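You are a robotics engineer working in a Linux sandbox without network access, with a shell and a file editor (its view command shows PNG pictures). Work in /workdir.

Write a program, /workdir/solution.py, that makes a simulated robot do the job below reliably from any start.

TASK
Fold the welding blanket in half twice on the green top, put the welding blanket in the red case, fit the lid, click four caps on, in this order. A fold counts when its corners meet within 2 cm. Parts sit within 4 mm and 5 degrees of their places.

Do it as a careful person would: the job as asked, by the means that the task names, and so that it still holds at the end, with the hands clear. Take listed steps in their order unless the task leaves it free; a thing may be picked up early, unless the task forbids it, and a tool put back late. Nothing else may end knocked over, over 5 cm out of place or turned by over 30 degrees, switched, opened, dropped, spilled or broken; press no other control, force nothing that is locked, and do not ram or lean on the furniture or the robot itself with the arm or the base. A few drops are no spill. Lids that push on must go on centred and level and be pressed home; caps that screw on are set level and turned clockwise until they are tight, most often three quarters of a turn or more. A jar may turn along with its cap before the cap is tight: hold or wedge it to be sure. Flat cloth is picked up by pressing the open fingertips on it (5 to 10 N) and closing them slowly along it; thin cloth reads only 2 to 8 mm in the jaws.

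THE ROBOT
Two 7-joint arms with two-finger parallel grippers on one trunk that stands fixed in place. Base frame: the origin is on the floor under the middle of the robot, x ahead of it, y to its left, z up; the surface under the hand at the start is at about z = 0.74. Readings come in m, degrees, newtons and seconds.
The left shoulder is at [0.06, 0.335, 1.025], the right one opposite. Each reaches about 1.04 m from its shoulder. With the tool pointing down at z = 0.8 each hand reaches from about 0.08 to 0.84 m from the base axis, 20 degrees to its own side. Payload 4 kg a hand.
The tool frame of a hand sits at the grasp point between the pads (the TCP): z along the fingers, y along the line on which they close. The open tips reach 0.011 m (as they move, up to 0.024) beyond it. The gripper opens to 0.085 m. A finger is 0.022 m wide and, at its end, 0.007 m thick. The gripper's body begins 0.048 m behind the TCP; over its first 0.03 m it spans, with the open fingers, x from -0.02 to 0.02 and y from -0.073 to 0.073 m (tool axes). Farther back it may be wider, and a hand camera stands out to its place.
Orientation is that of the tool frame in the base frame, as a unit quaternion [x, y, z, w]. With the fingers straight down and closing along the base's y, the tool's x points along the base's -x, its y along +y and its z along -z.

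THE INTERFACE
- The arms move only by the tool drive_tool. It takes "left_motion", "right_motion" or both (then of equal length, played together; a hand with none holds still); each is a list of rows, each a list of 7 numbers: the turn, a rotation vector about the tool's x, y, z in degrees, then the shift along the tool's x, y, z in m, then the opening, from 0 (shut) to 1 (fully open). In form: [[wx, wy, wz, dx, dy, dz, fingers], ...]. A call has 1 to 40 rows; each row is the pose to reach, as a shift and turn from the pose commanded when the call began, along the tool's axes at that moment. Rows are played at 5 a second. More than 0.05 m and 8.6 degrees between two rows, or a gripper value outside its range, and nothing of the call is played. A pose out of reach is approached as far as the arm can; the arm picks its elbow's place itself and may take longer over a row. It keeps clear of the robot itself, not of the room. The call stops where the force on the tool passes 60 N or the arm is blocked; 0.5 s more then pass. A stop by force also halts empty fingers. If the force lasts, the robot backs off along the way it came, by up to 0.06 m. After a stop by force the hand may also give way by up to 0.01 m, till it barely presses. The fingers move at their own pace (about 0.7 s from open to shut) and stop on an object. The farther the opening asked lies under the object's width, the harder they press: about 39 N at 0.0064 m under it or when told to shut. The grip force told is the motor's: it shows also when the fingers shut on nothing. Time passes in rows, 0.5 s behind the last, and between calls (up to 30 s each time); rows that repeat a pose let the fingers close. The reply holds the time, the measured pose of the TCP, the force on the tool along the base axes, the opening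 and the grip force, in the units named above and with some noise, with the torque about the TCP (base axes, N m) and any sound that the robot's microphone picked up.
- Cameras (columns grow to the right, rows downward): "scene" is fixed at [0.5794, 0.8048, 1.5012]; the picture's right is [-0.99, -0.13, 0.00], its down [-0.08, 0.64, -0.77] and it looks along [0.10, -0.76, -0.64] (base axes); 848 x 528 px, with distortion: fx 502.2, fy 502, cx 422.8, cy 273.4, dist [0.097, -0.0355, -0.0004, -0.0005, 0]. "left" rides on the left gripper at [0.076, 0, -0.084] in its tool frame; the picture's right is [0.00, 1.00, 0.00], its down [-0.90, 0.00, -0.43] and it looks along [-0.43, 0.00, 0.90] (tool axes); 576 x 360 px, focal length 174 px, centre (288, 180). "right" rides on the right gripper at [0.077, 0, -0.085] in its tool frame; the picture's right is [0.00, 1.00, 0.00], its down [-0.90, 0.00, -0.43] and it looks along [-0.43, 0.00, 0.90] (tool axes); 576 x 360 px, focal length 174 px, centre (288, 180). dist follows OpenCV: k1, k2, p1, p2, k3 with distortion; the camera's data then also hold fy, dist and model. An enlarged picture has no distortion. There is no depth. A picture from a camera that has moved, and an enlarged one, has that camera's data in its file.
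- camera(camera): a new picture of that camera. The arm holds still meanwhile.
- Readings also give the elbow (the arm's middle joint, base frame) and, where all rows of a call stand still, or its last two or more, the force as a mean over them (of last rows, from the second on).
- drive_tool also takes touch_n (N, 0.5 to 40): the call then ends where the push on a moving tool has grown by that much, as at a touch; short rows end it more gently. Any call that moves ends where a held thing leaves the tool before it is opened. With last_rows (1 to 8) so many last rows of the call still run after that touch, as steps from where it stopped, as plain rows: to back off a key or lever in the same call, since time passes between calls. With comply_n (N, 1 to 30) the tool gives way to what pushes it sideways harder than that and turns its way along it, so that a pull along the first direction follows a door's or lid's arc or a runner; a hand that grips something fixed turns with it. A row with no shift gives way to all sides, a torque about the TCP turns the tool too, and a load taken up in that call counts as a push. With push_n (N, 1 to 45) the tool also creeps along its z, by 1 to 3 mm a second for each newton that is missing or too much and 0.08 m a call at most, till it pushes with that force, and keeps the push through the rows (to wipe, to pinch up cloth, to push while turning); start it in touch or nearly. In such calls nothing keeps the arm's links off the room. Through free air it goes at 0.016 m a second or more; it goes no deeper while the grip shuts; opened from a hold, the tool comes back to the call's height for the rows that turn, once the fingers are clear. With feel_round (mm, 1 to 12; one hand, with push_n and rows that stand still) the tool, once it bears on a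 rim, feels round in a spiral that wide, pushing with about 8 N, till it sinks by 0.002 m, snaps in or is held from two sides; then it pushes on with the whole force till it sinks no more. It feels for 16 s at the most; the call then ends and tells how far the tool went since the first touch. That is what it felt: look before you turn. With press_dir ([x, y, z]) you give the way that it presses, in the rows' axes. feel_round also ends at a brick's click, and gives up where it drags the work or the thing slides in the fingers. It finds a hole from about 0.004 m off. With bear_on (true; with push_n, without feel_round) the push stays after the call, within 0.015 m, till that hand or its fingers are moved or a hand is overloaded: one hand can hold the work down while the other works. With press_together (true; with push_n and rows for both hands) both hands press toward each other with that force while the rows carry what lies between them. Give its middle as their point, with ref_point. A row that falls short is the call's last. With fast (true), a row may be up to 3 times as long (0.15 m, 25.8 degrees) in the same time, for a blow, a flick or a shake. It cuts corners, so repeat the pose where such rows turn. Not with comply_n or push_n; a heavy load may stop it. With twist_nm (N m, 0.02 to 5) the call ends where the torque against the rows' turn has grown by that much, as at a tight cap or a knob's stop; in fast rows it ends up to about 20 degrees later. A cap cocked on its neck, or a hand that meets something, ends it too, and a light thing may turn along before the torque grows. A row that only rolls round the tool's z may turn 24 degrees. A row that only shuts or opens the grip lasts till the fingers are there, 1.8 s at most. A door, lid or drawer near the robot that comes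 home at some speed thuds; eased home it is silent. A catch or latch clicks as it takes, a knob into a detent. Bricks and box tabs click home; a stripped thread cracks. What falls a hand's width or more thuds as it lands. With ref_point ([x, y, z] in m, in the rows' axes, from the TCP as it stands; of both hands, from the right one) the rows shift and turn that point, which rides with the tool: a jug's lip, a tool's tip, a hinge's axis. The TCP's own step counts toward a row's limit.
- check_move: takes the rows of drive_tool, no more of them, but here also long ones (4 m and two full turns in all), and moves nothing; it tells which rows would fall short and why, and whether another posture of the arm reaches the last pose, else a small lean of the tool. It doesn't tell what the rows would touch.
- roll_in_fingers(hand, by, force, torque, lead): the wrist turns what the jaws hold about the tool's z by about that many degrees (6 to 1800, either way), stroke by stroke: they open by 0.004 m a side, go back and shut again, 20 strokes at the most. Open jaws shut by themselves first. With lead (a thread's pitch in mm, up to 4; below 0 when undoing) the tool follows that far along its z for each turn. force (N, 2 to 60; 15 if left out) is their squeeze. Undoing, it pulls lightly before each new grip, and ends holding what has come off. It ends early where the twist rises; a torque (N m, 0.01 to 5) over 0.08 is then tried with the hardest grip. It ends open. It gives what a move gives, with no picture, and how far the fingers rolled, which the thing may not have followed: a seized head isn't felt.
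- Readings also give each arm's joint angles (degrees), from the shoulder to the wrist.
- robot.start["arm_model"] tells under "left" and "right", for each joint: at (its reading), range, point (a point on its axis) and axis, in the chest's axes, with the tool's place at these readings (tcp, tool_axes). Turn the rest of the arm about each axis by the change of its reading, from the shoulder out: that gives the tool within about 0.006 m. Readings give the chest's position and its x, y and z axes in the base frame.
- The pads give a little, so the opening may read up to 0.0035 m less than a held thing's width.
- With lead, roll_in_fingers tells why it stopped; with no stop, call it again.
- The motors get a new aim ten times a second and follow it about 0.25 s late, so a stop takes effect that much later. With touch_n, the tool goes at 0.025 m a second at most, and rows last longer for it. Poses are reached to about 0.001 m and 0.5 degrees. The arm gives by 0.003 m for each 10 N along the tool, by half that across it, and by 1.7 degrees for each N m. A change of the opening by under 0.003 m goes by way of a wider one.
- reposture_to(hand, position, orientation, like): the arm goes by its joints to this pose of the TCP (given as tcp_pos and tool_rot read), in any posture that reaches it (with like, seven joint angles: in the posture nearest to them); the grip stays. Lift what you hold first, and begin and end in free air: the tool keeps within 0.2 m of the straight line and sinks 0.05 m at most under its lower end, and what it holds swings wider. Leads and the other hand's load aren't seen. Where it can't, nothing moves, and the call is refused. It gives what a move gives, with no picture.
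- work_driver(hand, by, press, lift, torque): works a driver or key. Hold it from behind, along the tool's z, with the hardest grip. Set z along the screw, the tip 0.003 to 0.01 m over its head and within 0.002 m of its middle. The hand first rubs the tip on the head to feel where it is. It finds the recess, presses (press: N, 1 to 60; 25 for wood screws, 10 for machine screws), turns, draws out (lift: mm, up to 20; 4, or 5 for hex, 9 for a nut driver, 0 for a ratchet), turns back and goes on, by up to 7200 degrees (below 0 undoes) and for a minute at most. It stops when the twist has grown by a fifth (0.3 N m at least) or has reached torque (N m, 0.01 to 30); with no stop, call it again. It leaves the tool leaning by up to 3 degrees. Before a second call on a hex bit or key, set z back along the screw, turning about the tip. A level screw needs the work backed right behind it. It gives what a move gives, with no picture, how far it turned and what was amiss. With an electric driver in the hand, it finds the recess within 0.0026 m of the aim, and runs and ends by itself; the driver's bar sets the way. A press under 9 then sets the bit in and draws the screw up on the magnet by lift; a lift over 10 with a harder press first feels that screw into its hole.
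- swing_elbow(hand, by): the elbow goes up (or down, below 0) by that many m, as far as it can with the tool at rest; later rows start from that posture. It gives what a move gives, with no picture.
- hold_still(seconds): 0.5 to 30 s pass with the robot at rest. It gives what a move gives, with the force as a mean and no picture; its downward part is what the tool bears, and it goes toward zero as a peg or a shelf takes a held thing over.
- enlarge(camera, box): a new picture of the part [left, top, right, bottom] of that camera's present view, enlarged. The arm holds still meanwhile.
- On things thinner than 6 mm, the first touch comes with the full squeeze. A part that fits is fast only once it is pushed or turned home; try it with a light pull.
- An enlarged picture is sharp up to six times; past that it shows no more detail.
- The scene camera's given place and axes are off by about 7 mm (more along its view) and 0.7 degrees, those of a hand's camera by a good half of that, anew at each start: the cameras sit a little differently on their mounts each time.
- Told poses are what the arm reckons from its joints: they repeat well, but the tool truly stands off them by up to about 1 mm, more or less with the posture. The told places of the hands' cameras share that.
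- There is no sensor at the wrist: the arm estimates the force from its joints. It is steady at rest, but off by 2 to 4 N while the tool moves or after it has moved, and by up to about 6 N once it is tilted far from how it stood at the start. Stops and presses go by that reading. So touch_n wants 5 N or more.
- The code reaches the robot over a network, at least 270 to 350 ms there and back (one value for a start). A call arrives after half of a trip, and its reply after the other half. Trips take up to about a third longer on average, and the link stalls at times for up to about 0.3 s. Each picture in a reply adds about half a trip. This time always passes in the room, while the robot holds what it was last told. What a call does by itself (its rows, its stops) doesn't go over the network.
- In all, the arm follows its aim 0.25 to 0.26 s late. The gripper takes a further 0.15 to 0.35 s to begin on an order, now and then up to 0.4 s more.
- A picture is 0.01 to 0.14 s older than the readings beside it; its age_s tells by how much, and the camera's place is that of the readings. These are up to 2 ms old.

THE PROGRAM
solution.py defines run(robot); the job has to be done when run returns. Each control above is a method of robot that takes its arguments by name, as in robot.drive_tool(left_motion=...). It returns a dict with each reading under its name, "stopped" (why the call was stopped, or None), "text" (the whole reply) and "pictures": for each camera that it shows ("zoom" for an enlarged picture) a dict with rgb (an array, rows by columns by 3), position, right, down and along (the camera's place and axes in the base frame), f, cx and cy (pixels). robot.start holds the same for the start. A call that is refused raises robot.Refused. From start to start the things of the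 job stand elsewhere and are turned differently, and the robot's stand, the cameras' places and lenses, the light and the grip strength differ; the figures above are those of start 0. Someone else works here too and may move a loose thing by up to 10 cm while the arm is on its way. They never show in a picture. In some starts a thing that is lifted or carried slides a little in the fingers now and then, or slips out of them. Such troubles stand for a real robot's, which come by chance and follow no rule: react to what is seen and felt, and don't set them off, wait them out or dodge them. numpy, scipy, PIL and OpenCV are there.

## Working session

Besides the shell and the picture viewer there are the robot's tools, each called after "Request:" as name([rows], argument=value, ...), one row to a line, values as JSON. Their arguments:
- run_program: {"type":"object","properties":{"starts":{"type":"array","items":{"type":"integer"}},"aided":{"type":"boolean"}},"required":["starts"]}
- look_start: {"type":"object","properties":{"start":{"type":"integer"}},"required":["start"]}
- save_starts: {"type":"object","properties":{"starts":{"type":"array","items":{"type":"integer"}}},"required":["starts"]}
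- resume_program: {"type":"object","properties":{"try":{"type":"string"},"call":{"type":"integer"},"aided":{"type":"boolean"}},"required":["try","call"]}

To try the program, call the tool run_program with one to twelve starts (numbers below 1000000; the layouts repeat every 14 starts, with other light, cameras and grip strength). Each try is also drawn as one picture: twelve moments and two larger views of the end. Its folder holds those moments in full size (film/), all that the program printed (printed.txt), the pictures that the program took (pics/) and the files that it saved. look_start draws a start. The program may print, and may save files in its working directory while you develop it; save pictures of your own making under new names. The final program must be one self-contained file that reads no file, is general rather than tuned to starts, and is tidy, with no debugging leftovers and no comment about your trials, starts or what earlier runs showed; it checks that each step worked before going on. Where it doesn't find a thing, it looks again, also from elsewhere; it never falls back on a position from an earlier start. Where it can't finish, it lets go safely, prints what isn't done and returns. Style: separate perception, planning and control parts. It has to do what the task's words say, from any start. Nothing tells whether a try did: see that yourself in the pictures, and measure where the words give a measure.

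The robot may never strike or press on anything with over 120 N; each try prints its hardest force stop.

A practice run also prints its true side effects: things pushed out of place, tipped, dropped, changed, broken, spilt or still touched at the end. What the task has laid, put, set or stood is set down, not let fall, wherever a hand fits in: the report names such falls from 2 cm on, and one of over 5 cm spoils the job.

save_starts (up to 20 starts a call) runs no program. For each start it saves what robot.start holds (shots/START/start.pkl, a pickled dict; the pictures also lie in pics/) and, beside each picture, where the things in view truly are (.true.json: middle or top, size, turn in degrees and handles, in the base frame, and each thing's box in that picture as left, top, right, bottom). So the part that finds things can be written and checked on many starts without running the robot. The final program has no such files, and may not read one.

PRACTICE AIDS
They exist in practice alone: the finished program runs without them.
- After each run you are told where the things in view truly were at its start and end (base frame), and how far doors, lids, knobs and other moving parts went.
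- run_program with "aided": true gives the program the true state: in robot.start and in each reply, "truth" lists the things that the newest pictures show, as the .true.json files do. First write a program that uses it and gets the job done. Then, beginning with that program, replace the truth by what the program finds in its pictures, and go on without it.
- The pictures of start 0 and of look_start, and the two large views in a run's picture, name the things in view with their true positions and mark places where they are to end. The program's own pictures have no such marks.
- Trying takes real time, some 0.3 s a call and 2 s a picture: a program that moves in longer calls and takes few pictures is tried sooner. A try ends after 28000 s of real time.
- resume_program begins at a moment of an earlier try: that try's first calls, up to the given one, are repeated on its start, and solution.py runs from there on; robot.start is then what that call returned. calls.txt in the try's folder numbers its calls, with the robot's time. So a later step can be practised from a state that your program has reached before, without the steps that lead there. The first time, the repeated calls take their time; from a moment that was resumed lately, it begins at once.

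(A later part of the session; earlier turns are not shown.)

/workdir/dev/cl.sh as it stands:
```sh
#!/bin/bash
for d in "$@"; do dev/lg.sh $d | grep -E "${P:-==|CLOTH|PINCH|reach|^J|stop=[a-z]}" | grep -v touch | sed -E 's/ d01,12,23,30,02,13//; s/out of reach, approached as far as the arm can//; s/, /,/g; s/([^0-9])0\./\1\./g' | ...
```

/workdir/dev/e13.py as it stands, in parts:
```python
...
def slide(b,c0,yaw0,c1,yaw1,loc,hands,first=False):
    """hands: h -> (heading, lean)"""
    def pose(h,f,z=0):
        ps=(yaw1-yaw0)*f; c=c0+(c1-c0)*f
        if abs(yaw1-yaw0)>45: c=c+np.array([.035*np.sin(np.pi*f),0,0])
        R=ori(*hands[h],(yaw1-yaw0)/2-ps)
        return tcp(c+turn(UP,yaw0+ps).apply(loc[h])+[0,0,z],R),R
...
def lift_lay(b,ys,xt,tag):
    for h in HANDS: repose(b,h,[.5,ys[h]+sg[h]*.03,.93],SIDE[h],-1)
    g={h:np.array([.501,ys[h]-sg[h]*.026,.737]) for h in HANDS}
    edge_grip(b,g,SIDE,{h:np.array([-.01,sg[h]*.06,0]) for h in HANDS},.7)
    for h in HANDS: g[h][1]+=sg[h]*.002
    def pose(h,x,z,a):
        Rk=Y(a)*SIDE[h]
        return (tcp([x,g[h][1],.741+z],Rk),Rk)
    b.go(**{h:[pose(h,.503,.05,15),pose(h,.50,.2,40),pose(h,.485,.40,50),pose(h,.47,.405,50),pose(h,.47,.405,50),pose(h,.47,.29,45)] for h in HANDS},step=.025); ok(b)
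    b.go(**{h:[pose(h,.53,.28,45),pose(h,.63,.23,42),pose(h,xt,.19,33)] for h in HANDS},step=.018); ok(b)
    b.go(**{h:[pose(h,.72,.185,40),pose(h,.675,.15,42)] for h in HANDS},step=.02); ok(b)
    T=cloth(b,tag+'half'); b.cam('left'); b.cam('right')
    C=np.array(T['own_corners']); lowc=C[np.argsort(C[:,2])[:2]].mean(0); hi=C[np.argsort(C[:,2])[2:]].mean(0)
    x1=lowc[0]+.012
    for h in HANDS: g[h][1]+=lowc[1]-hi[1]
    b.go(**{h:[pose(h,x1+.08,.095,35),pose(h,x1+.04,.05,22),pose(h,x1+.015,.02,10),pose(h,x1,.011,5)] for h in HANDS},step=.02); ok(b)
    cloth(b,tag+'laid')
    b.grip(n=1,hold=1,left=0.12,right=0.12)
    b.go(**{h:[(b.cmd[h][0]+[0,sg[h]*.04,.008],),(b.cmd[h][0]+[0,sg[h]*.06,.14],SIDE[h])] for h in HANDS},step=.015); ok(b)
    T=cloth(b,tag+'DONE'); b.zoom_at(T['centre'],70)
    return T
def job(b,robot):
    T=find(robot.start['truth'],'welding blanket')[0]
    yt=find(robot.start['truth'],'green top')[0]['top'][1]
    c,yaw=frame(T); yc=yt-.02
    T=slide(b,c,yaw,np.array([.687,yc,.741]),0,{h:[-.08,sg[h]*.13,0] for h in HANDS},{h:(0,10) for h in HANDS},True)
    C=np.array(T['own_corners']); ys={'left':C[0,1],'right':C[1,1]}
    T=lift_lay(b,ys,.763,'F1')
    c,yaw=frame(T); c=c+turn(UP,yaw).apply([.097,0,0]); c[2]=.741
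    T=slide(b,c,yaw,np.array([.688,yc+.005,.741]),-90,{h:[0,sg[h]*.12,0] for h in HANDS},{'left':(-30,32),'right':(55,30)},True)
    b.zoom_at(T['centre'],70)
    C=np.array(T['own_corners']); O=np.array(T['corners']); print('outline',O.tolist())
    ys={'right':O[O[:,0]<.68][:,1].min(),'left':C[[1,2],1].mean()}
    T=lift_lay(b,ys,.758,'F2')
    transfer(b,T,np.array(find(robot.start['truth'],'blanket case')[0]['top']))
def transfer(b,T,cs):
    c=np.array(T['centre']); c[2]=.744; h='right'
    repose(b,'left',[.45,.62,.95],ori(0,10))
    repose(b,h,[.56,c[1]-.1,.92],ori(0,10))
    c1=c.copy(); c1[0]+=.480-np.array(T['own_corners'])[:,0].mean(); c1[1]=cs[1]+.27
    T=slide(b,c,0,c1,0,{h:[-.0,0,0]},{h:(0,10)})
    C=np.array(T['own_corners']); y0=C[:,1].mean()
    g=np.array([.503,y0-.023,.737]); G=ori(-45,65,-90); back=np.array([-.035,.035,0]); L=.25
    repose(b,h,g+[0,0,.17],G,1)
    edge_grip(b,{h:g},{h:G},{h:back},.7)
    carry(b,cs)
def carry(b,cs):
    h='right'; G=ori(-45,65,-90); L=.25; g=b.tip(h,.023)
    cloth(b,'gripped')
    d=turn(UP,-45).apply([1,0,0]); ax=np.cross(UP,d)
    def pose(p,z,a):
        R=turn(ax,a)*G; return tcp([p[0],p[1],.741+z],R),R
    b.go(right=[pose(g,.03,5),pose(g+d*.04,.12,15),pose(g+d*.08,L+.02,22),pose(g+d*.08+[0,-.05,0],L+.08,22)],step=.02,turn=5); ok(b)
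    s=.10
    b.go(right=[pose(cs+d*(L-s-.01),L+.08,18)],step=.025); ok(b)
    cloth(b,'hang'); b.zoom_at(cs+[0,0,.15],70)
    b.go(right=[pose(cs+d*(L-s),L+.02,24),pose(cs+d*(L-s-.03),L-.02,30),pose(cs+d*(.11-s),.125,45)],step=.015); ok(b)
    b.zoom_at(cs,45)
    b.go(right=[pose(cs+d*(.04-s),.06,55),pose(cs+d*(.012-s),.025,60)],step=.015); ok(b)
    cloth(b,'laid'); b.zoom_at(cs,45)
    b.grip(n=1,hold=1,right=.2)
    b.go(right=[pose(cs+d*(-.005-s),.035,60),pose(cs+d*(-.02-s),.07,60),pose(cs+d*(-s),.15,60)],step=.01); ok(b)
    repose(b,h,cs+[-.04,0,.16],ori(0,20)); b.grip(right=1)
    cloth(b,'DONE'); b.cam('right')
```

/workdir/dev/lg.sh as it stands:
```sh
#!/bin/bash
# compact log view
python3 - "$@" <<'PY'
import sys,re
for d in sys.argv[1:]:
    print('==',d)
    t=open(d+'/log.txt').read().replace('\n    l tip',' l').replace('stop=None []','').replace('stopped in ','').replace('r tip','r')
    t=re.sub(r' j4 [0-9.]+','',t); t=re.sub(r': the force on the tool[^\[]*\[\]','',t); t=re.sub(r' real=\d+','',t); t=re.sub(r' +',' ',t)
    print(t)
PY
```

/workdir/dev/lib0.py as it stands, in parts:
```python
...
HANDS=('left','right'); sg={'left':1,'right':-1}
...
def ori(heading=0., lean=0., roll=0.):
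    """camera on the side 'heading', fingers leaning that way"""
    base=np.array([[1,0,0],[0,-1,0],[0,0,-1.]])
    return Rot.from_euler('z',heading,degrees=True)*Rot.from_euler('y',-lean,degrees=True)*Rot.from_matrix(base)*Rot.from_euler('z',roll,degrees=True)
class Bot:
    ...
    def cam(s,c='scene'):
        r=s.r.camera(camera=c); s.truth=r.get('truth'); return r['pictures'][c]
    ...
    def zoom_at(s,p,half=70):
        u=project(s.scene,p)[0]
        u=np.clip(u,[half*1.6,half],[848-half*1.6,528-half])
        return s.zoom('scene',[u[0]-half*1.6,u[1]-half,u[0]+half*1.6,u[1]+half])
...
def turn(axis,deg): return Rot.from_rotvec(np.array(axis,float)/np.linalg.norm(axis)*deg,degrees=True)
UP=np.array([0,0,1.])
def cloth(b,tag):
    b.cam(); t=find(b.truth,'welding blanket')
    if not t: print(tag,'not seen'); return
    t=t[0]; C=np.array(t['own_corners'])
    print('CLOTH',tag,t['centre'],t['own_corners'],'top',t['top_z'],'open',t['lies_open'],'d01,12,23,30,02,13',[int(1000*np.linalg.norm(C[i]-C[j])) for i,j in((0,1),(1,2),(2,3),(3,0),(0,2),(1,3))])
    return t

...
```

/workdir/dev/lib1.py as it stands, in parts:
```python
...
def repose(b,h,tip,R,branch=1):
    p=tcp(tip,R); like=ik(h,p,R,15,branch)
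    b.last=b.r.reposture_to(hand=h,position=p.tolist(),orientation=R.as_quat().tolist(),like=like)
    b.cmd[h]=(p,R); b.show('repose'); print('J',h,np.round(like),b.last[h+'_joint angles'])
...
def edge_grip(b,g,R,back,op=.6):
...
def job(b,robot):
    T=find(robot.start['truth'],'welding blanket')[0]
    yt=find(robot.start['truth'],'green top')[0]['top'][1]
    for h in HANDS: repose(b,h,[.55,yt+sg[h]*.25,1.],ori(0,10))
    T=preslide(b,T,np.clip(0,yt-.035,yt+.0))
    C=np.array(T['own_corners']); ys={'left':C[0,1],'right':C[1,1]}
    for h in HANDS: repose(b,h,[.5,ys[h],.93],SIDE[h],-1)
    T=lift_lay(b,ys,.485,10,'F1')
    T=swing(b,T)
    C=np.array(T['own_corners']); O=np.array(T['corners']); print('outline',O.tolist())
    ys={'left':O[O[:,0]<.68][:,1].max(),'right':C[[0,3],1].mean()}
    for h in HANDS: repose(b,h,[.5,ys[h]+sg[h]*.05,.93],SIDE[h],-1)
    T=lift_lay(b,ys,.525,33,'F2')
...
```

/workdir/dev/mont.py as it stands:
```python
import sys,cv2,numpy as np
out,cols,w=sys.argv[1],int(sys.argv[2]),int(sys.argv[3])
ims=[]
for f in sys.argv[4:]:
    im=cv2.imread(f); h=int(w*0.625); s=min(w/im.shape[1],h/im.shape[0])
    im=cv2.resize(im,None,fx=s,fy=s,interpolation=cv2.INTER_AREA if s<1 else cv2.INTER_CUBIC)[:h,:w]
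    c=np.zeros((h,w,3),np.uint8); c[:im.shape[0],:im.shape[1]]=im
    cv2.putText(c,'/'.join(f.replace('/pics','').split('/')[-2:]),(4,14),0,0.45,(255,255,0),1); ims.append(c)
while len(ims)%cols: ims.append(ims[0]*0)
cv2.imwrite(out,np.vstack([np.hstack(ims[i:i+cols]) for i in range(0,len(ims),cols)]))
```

Request:
run_program(starts=[1,2,8], aided=true)

```text
start 1: the program ran to its end; ended at 221 s after 79 calls; force stops 0; side effects: none; picture: runs/020_start1/film.png
truly, at the start (base frame, m): welding blanket middle [0.775, 0.091, 0.741], its own corners [[0.578, 0.303, 0.741], [0.569, -0.099, 0.741], [0.966, -0.114, 0.741], [0.975, 0.287, 0.741]], 100% lying open; green top top [0.87, 0.1, 0.74], turned -90.0 degrees; blanket case top [0.715, -0.285, 0.744], turned -90.0 degrees; case lid middle [0.76, 0.515, 0.758], turned 0.0 degrees; black cap middle [0.538, 0.43, 0.748], turned -79.0 degrees; black cap middle [0.583, 0.421, 0.748], turned 61.0 degrees; black cap middle [0.583, 0.555, 0.748], turned -127.0 degrees; black cap middle [0.547, 0.373, 0.748], turned 109.0 degrees
truly, at the end (base frame, m): welding blanket middle [0.716, -0.276, 0.755], its own corners [[0.634, -0.189, 0.752], [0.624, -0.189, 0.762], [0.621, -0.194, 0.76], [0.643, -0.205, 0.749]], 20% lying open; green top top [0.87, 0.1, 0.74], turned -90.0 degrees; blanket case top [0.715, -0.285, 0.744], turned -90.0 degrees; case lid middle [0.76, 0.515, 0.758], turned 0.0 degrees; black cap middle [0.538, 0.43, 0.748], turned -79.0 degrees; black cap middle [0.583, 0.421, 0.748], turned 61.0 degrees; black cap middle [0.583, 0.555, 0.748], turned -127.0 degrees; black cap middle [0.547, 0.373, 0.748], turned 109.0 degrees; red case middle [0.715, -0.285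, 0.773], turned -90.0 degrees

start 2: the program ran to its end; ended at 239 s after 79 calls; force stops 0; side effects: none; picture: runs/020_start2/film.png
truly, at the start (base frame, m): welding blanket middle [0.723, -0.067, 0.741], its own corners [[0.513, 0.132, 0.741], [0.529, -0.269, 0.741], [0.926, -0.259, 0.741], [0.91, 0.141, 0.741]], 100% lying open; green top top [0.87, -0.05, 0.74], turned -90.0 degrees; blanket case top [0.715, -0.435, 0.744], turned -90.0 degrees; case lid middle [0.76, 0.354, 0.758], turned -6.0 degrees; black cap middle [0.563, 0.335, 0.748], turned 173.0 degrees; black cap middle [0.553, 0.262, 0.748], turned 1.0 degrees; black cap middle [0.534, 0.177, 0.748], turned -104.0 degrees; black cap middle [0.559, 0.464, 0.748], turned -56.0 degrees; red case middle [0.715, -0.435, 0.773], turned -90.0 degrees
truly, at the end (base frame, m): welding blanket middle [0.712, -0.426, 0.752], its own corners [[0.668, -0.337, 0.745], [0.618, -0.34, 0.755], [0.615, -0.346, 0.754], [0.631, -0.357, 0.745]], 23% lying open; green top top [0.87, -0.05, 0.74], turned -90.0 degrees; blanket case top [0.715, -0.435, 0.744], turned -90.0 degrees; case lid middle [0.76, 0.354, 0.758], turned -6.0 degrees; black cap middle [0.553, 0.262, 0.748], turned 1.0 degrees; black cap middle [0.559, 0.464, 0.748], turned -56.0 degrees; red case middle [0.715, -0.435, 0.773], turned -90.0 degrees

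start 8: the program ran to its end; ended at 229 s after 79 calls; force stops 0; side effects: none; picture: runs/020_start8/film.png
truly, at the start (base frame, m): welding blanket middle [0.738, -0.114, 0.741], its own corners [[0.53, 0.087, 0.741], [0.542, -0.314, 0.741], [0.939, -0.309, 0.741], [0.927, 0.093, 0.741]], 100% lying open; green top top [0.87, -0.1, 0.74], turned -90.0 degrees; blanket case top [0.715, -0.485, 0.744], turned -90.0 degrees; case lid middle [0.765, 0.308, 0.758], turned -170.0 degrees; black cap middle [0.56, 0.137, 0.748], turned -68.0 degrees; black cap middle [0.554, 0.212, 0.748], turned 72.0 degrees; black cap middle [0.578, 0.337, 0.748], turned -155.0 degrees; black cap middle [0.541, 0.418, 0.748], turned -119.0 degrees; red case middle [0.715, -0.485, 0.773], turned -90.0 degrees
truly, at the end (base frame, m): welding blanket middle [0.715, -0.47, 0.753], its own corners [[0.644, -0.37, 0.745], [0.62, -0.391, 0.762], [0.617, -0.394, 0.76], [0.633, -0.405, 0.745]], 22% lying open; green top top [0.87, -0.1, 0.74], turned -90.0 degrees; blanket case top [0.715, -0.485, 0.744], turned -90.0 degrees; case lid middle [0.765, 0.308, 0.758], turned -170.0 degrees; black cap middle [0.56, 0.137, 0.748], turned -68.0 degrees; black cap middle [0.554, 0.212, 0.748], turned 72.0 degrees; black cap middle [0.578, 0.337, 0.748], turned -155.0 degrees; black cap middle [0.541, 0.418, 0.748], turned -119.0 degrees; red case middle [0.715, -0.485, 0.773], turned -90.0 degrees
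```

```bash
cd /workdir && P='==|CLOTH|reach|stop=[a-z]' dev/cl.sh runs/020_* | grep -v "F.laid"; python3 dev/mont.py /tmp/m.png 4 400 $(for r in runs/020_*; do ls $r/pics/*zoom.png; ls $r/pics/*right.png | tail -2; done)
```

```text
== runs/020_start1
CLOTH slid [.691,.077,.74] [[.493,.285,.732],[.495,-.115,.726],[.884,-.124,.741],[.886,.277,.741]] top .745 open 1.0 [400,389,401,393,565,553]
CLOTH F1half [.659,.071,.778] [[.675,.284,.905],[.673,-.114,.907],[.541,-.139,.741],[.52,.262,.741]] top .907 open .57 [398,213,401,226,473,438]
CLOTH F1DONE [.619,.061,.742] [[.532,.263,.743],[.527,-.136,.741],[.533,-.139,.741],[.523,.262,.741]] top .758 open .51 [399,6,401,9,402,398]
CLOTH slid [.687,.093,.741] [[.884,.186,.743],[.49,.177,.734],[.489,.172,.729],[.882,.195,.741]] top .758 open .5 [394,7,393,9,395,392]
CLOTH F2half [.665,.094,.78] [[.535,.207,.741],[.673,.177,.908],[.669,.169,.908],[.53,.189,.742]] top .908 open .29 [218,8,217,18,217,219]
CLOTH F2DONE [.622,.105,.744] [[.526,.205,.741],[.529,.203,.745],[.528,.198,.744],[.521,.185,.742]] top .762 open .26 [5,5,14,20,7,19]
CLOTH slid [.577,-.012,.742] [[.499,.081,.711],[.484,.079,.729],[.484,.074,.725],[.49,.061,.712]] top .762 open .25 [23,6,19,21,21,25]
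CLOTH gripped [.569,-.006,.742] [[.499,.079,.738],[.473,.08,.759],[.489,.065,.751],[.501,.055,.744]] top .762 open .26 [33,23,17,24,21,40]
CLOTH hang [.826,-.384,.981] [[.81,-.355,1.071],[.79,-.36,1.099],[.804,-.372,1.084],[.813,-.38,1.073]] top 1.099 open .1 [34,23,16,25,22,40]
CLOTH laid [.717,-.277,.757] [[.654,-.195,.777],[.649,-.219,.809],[.652,-.22,.788],[.654,-.221,.771]] top .809 open .19 [40,21,17,26,27,38]
CLOTH DONE [.716,-.276,.755] [[.634,-.189,.752],[.624,-.189,.762],[.621,-.194,.76],[.643,-.205,.749]] top .787 open .2 [14,6,26,18,16,28]
== runs/020_start2
CLOTH slid [.692,-.073,.74] [[.493,.133,.732],[.495,-.267,.729],[.888,-.271,.741],[.886,.129,.741]] top .743 open 1.0 [400,393,400,393,565,556]
CLOTH F1half [.66,-.077,.777] [[.673,.131,.906],[.674,-.265,.904],[.536,-.281,.741],[.526,.119,.741]] top .906 open .56 [396,214,400,221,464,442]
CLOTH F1DONE [.623,-.082,.742] [[.528,.119,.743],[.53,-.278,.742],[.534,-.282,.741],[.527,.12,.741]] top .757 open .52 [397,5,402,2,401,398]
CLOTH slid [.686,-.06,.741] [[.885,.041,.743],[.491,.029,.736],[.489,.025,.73],[.885,.041,.741]] top .756 open .5 [394,7,396,2,396,394]
CLOTH F2half [.664,-.056,.78] [[.534,.051,.741],[.671,.027,.908],[.668,.022,.908],[.529,.04,.743]] top .908 open .29 [217,5,216,12,216,218]
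CLOTH F2DONE [.618,-.047,.743] [[.522,.048,.741],[.527,.051,.745],[.524,.047,.744],[.518,.037,.743]] top .761 open .26 [7,5,11,11,3,16]
CLOTH slid [.575,-.162,.741] [[.498,-.072,.71],[.484,-.069,.728],[.484,-.073,.724],[.492,-.083,.71]] top .761 open .26 [23,5,18,12,19,24]
CLOTH gripped [.567,-.159,.741] [[.51,-.073,.733],[.474,-.069,.761],[.489,-.083,.749],[.507,-.097,.739]] top .761 open .25 [45,23,24,24,28,48]
CLOTH hang [.825,-.541,.98] [[.829,-.511,1.068],[.791,-.511,1.1],[.803,-.522,1.083],[.818,-.532,1.066]] top 1.1 open .1 [49,23,24,23,31,48]
CLOTH laid [.714,-.426,.754] [[.669,-.35,.77],[.651,-.37,.81],[.651,-.37,.786],[.655,-.369,.763]] top .81 open .21 [48,24,23,24,31,47]
CLOTH DONE [.712,-.426,.752] [[.668,-.337,.745],[.618,-.34,.755],[.615,-.346,.754],[.631,-.357,.745]] top .787 open .23 [51,6,21,42,54,23]
== runs/020_start8
CLOTH slid [.691,-.123,.74] [[.492,.082,.728],[.496,-.318,.728],[.887,-.32,.741],[.883,.08,.741]] top .744 open 1.0 [400,391,400,391,563,555]
CLOTH F1half [.663,-.126,.778] [[.672,.082,.907],[.674,-.316,.907],[.544,-.333,.741],[.529,.067,.741]] top .907 open .56 [398,211,400,219,464,441]
CLOTH F1DONE [.628,-.132,.742] [[.53,.068,.743],[.539,-.331,.741],[.544,-.333,.741],[.53,.068,.741]] top .757 open .52 [399,5,401,2,401,399]
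CLOTH slid [.687,-.11,.741] [[.882,-.009,.743],[.49,-.022,.734],[.489,-.027,.73],[.882,-.009,.741]] top .757 open .5 [392,6,393,2,393,392]
CLOTH F2half [.664,-.108,.78] [[.535,-.001,.741],[.672,-.022,.908],[.668,-.029,.908],[.529,-.017,.742]] top .908 open .29 [217,8,216,17,215,219]
CLOTH F2DONE [.617,-.105,.744] [[.521,-.006,.741],[.524,-.011,.745],[.522,-.016,.744],[.515,-.024,.742]] top .77 open .26 [7,5,10,19,10,16]
CLOTH slid [.579,-.211,.743] [[.493,-.125,.71],[.481,-.13,.726],[.48,-.134,.723],[.487,-.143,.71]] top .77 open .25 [20,5,17,18,20,21]
CLOTH gripped [.572,-.208,.743] [[.507,-.132,.729],[.484,-.137,.753],[.486,-.144,.75],[.501,-.161,.74]] top .77 open .25 [33,7,24,31,32,32]
CLOTH hang [.83,-.59,.985] [[.819,-.557,1.063],[.799,-.569,1.091],[.8,-.575,1.086],[.812,-.588,1.07]] top 1.099 open .1 [36,7,23,32,34,31]
CLOTH laid [.716,-.471,.756] [[.659,-.395,.771],[.651,-.421,.796],[.65,-.424,.789],[.65,-.426,.766]] top .805 open .2 [36,7,23,32,35,30]
CLOTH DONE [.715,-.47,.753] [[.644,-.37,.745],[.62,-.391,.762],[.617,-.394,.76],[.633,-.405,.745]] top .781 open .22 [36,4,24,36,39,25]
```

View /tmp/m.png

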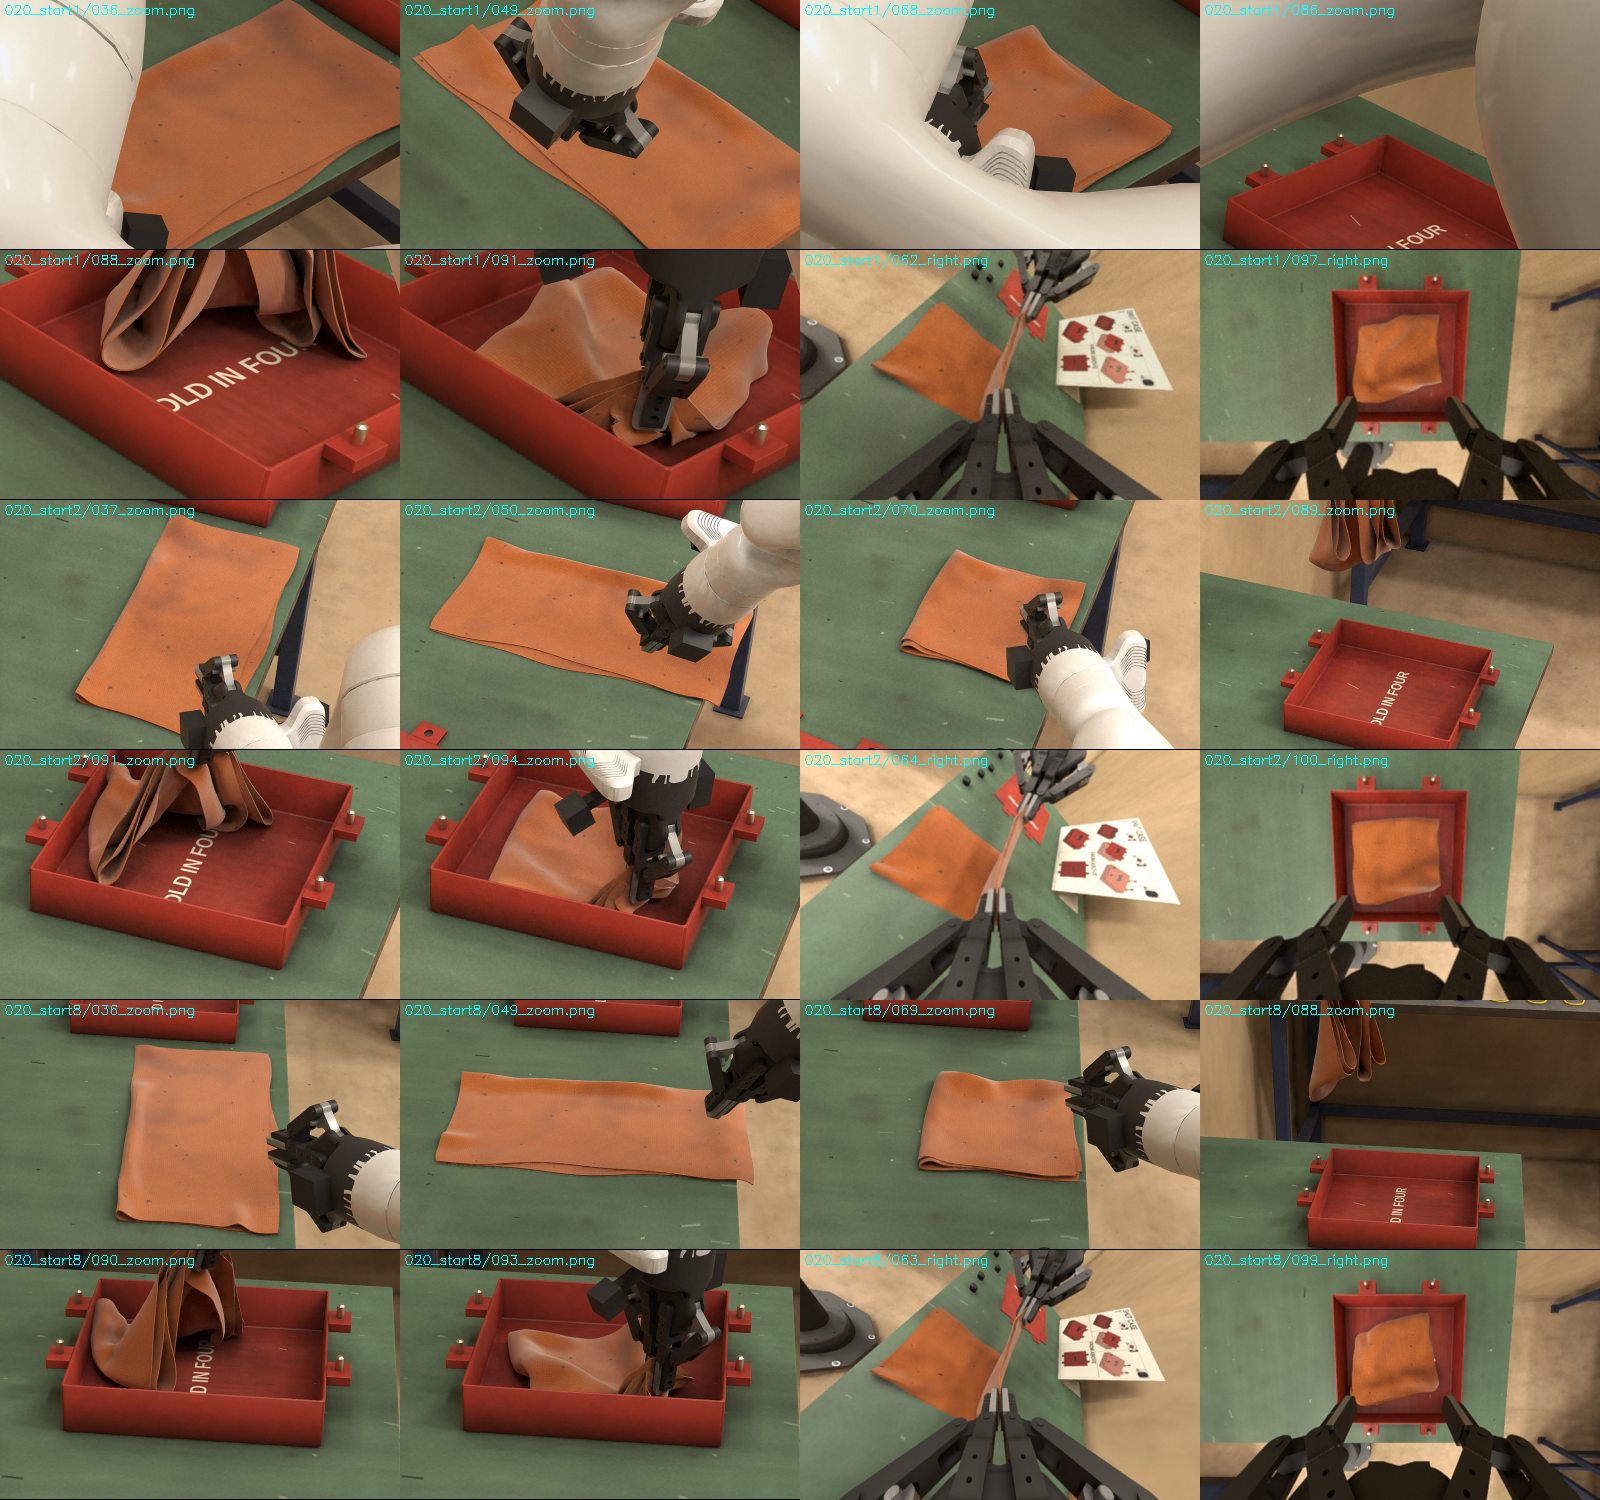

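```bash
cd /workdir && python3 - <<'E'
s=open('/workdir/dev/e13.py').read()
s=s.replace("np.array([.688,yc+.005,.741]),-90,{h:[0,sg[h]*.12,0] for h in HANDS},{'left':(-30,32),'right':(55,30)}","np.array([.689,yc,.741]),90,{h:[0,sg[h]*.12,0] for h in HANDS},{'left':(-55,30),'right':(30,30)}")
s=s.replace("ys={'right':O[O[:,0]<.68][:,1].min(),'left':C[[1,2],1].mean()}","ys={'left':O[O[:,0]<.68][:,1].max(),'right':C[[0,3],1].mean()}")
a=s.index("def transfer"); z=s.index("def carry")
s=s[:a]+'''def transfer(b,T,cs):
    c=np.array(T['centre']); c[2]=.744; h='right'
    repose(b,'left',[.35,.7,.85],ori(0,10))
    repose(b,h,[.56,c[1]-.1,.92],ori(0,10,-35))
    k=turn(UP,-70).apply(np.array(T['own_corners']).mean(0)-c)
    c1=np.array([.484-k[0],cs[1]+.295,.744])
    T=slide(b,c,0,c1,-70,{h:[-.0,0,0]},{h:(0,3)})
    b.zoom_at(T['centre'],60)
    C=np.array(T['own_corners']); y0=C[:,1].mean()
    g=np.array([.507,y0-.012,.737]); G=ori(-25,72,-90); back=np.array([-.04,.02,0]); L=.25
    repose(b,h,g+[0,0,.17],G,1)
    edge_grip(b,{h:g},{h:G},{h:back},.85)
    carry(b,cs)
'''+s[z:]
s=s.replace("G=ori(-45,65,-90); L=.25; g=b.tip","G=ori(-45,72,-90); L=.255; g=b.tip")
s=s.replace("""    def pose(p,z,a):
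        R=turn(ax,a)*G;""","""    def pose(p,z,a,w=0):
        R=turn(UP,w)*turn(ax,a+7)*G;""").replace("pose(g,.03,5),pose(g+d*.04,.12,15),pose(g+d*.08,L+.02,22)","pose(g,.03,0,20),pose(g+d*.04,.12,15,20),pose(g+d*.08,L+.02,22,10)")
s=s.replace("; b.zoom_at(T['centre'],70)","").replace("    b.zoom_at(T['centre'],70)\n","").replace("; b.zoom_at(cs+[0,0,.15],70)","").replace("cloth(b,'DONE'); b.cam('right')","cloth(b,'DONE'); b.cam('right'); b.zoom_at(cs,45)").replace("cloth(b,'laid'); b.zoom_at(cs,45)","cloth(b,'laid')")
open('/workdir/dev/e14.py','w').write(s)
E
cat dev/lib0.py dev/lib1.py dev/e14.py > solution.py
```

```text
(no output)
```

Request:
run_program(starts=[1,2,8], aided=true)

```text
start 1: the program ran to its end; ended at 229 s after 76 calls; force stops 0; side effects: none; picture: runs/021_start1/film.png
truly, at the start (base frame, m): welding blanket middle [0.775, 0.091, 0.741], its own corners [[0.578, 0.303, 0.741], [0.569, -0.099, 0.741], [0.966, -0.114, 0.741], [0.975, 0.287, 0.741]], 100% lying open; green top top [0.87, 0.1, 0.74], turned -90.0 degrees; blanket case top [0.715, -0.285, 0.744], turned -90.0 degrees; case lid middle [0.76, 0.515, 0.758], turned 0.0 degrees; black cap middle [0.538, 0.43, 0.748], turned -79.0 degrees; black cap middle [0.583, 0.421, 0.748], turned 61.0 degrees; black cap middle [0.583, 0.555, 0.748], turned -127.0 degrees; black cap middle [0.547, 0.373, 0.748], turned 109.0 degrees
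truly, at the end (base frame, m): welding blanket middle [0.744, -0.24, 0.757], its own corners [[0.629, -0.19, 0.755], [0.638, -0.185, 0.745], [0.628, -0.18, 0.751], [0.631, -0.178, 0.756]], 17% lying open; green top top [0.87, 0.1, 0.74], turned -90.0 degrees; blanket case top [0.715, -0.285, 0.744], turned -90.0 degrees; case lid middle [0.76, 0.515, 0.758], turned 0.0 degrees; red case middle [0.715, -0.285, 0.773], turned -90.0 degrees

start 2: the program ran to its end; ended at 229 s after 76 calls; force stops 0; side effects: blanket cap on the floor; picture: runs/021_start2/film.png
truly, at the start (base frame, m): welding blanket middle [0.723, -0.067, 0.741], its own corners [[0.513, 0.132, 0.741], [0.529, -0.269, 0.741], [0.926, -0.259, 0.741], [0.91, 0.141, 0.741]], 100% lying open; green top top [0.87, -0.05, 0.74], turned -90.0 degrees; blanket case top [0.715, -0.435, 0.744], turned -90.0 degrees; case lid middle [0.76, 0.354, 0.758], turned -6.0 degrees; black cap middle [0.563, 0.335, 0.748], turned 173.0 degrees; black cap middle [0.553, 0.262, 0.748], turned 1.0 degrees; black cap middle [0.534, 0.177, 0.748], turned -104.0 degrees; black cap middle [0.559, 0.464, 0.748], turned -56.0 degrees; red case middle [0.715, -0.435, 0.773], turned -90.0 degrees
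truly, at the end (base frame, m): welding blanket middle [0.74, -0.397, 0.762], its own corners [[0.631, -0.337, 0.754], [0.634, -0.326, 0.746], [0.631, -0.329, 0.745], [0.632, -0.329, 0.752]], 17% lying open; green top top [0.87, -0.05, 0.74], turned -90.0 degrees; blanket case top [0.715, -0.435, 0.744], turned -90.0 degrees; case lid middle [0.76, 0.354, 0.758], turned -6.0 degrees; black cap middle [0.563, 0.335, 0.748], turned 173.0 degrees; black cap middle [0.553, 0.262, 0.748], turned 1.0 degrees; black cap middle [0.559, 0.464, 0.748], turned -56.0 degrees; red case middle [0.715, -0.435, 0.773], turned -90.0 degrees

start 8: the program ran to its end; ended at 74 s after 22 calls; force stops 1, the hardest at 60 N; side effects: weld blanket is still touched; picture: runs/021_start8/film.png
truly, at the start (base frame, m): welding blanket middle [0.738, -0.114, 0.741], its own corners [[0.53, 0.087, 0.741], [0.542, -0.314, 0.741], [0.939, -0.309, 0.741], [0.927, 0.093, 0.741]], 100% lying open; green top top [0.87, -0.1, 0.74], turned -90.0 degrees; blanket case top [0.715, -0.485, 0.744], turned -90.0 degrees; case lid middle [0.765, 0.308, 0.758], turned -170.0 degrees; black cap middle [0.56, 0.137, 0.748], turned -68.0 degrees; black cap middle [0.554, 0.212, 0.748], turned 72.0 degrees; black cap middle [0.578, 0.337, 0.748], turned -155.0 degrees; black cap middle [0.541, 0.418, 0.748], turned -119.0 degrees; red case middle [0.715, -0.485, 0.773], turned -90.0 degrees
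truly, at the end (base frame, m): welding blanket middle [0.63, -0.132, 0.744], its own corners [[0.548, 0.067, 0.775], [0.548, -0.328, 0.772], [0.543, -0.332, 0.741], [0.531, 0.069, 0.741]], 52% lying open; green top top [0.87, -0.1, 0.74], turned -90.0 degrees; blanket case top [0.715, -0.485, 0.744], turned -90.0 degrees; case lid middle [0.765, 0.308, 0.758], turned -170.0 degrees; black cap middle [0.56, 0.137, 0.748], turned -68.0 degrees; black cap middle [0.554, 0.212, 0.748], turned 72.0 degrees; black cap middle [0.578, 0.337, 0.748], turned -155.0 degrees; black cap middle [0.541, 0.418, 0.748], turned -119.0 degrees; red case middle [0.715, -0.485, 0.773], turned -90.0 degrees
```

```bash
cd /workdir && P='==|CLOTH|reach|stop=[a-z]' dev/cl.sh runs/021_* | grep -vE "laid|hang|F1half|open 1.0"; python3 dev/mont.py /tmp/m.png 4 320 $(for r in runs/021_*; do ls $r/pics/*zoom.png; ls $r/pics/*right.png | tail -1; done)
```

```text
== runs/021_start1
CLOTH F1DONE [.619,.062,.742] [[.529,.262,.748],[.528,-.135,.741],[.532,-.137,.741],[.523,.264,.741]] top .758 open .51 [397,4,401,9,399,399]
CLOTH slid [.693,.073,.742] [[.489,-.011,.742],[.883,-.029,.742],[.886,-.024,.741],[.488,-.01,.735]] top .757 open .5 [394,5,398,7,397,395]
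CLOTH F2half [.67,.078,.779] [[.676,-.015,.906],[.54,-.015,.741],[.54,-.02,.743],[.671,-.009,.908]] top .908 open .28 [213,5,210,8,212,212]
CLOTH F2DONE [.635,.076,.744] [[.544,-.022,.746],[.54,-.015,.741],[.54,-.02,.743],[.538,-.015,.744]] top .764 open .27 [9,5,5,9,5,3]
CLOTH slid [.606,.016,.744] [[.481,-.025,.736],[.484,-.017,.725],[.48,-.021,.728],[.479,-.016,.734]] top .764 open .27 [13,6,7,9,9,10]
CLOTH gripped [.602,.016,.744] [[.476,-.024,.752],[.487,-.02,.746],[.474,-.02,.75],[.474,-.015,.752]] top .764 open .27 [13,13,5,9,4,15]
CLOTH DONE [.744,-.24,.757] [[.629,-.19,.755],[.638,-.185,.745],[.628,-.18,.751],[.631,-.178,.756]] top .815 open .17 [14,12,6,12,10,14]
== runs/021_start2
CLOTH F1DONE [.624,-.078,.742] [[.527,.124,.743],[.531,-.274,.742],[.532,-.277,.741],[.53,.124,.741]] top .757 open .53 [398,3,401,3,401,398]
CLOTH slid [.692,-.076,.742] [[.489,-.165,.735],[.882,-.177,.743],[.885,-.177,.741],[.488,-.161,.732]] top .757 open .51 [393,3,397,5,396,394]
CLOTH F2half [.67,-.079,.779] [[.672,-.163,.909],[.546,-.178,.741],[.545,-.184,.743],[.67,-.158,.908]] top .909 open .29 [210,6,208,5,210,208]
CLOTH F2DONE [.637,-.086,.744] [[.547,-.184,.746],[.546,-.178,.741],[.544,-.184,.743],[.544,-.18,.744]] top .779 open .27 [7,6,4,5,4,4]
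CLOTH slid [.605,-.13,.744] [[.481,-.175,.738],[.486,-.169,.727],[.481,-.173,.729],[.48,-.169,.736]] top .778 open .27 [13,6,8,6,9,10]
CLOTH gripped [.601,-.131,.745] [[.476,-.174,.753],[.48,-.169,.749],[.474,-.172,.752],[.475,-.169,.753]] top .779 open .27 [7,7,3,5,3,6]
CLOTH DONE [.74,-.397,.762] [[.631,-.337,.754],[.634,-.326,.746],[.631,-.329,.745],[.632,-.329,.752]] top .812 open .17 [13,4,7,8,12,7]
== runs/021_start8
[go] t=73.8 stop=row 12 (right hand): the force on the tool passed its limit ['stops so far: 1,the hardest at 60 N'] l [.5579 .0388 .7632] F[-.1,-1.5,2.7] w .0016 38.3 | r [ .5566 -.3025 .7599] F[-3.7,2.5,3.9] w .0016 37.9 |
CLOTH stop [.63,-.132,.744] [[.548,.067,.775],[.548,-.328,.772],[.543,-.332,.741],[.531,.069,.741]] top .775 open .52 [395,31,401,38,400,398]ls: cannot access 'runs/021_start8/pics/*zoom.png': No such file or directory
```

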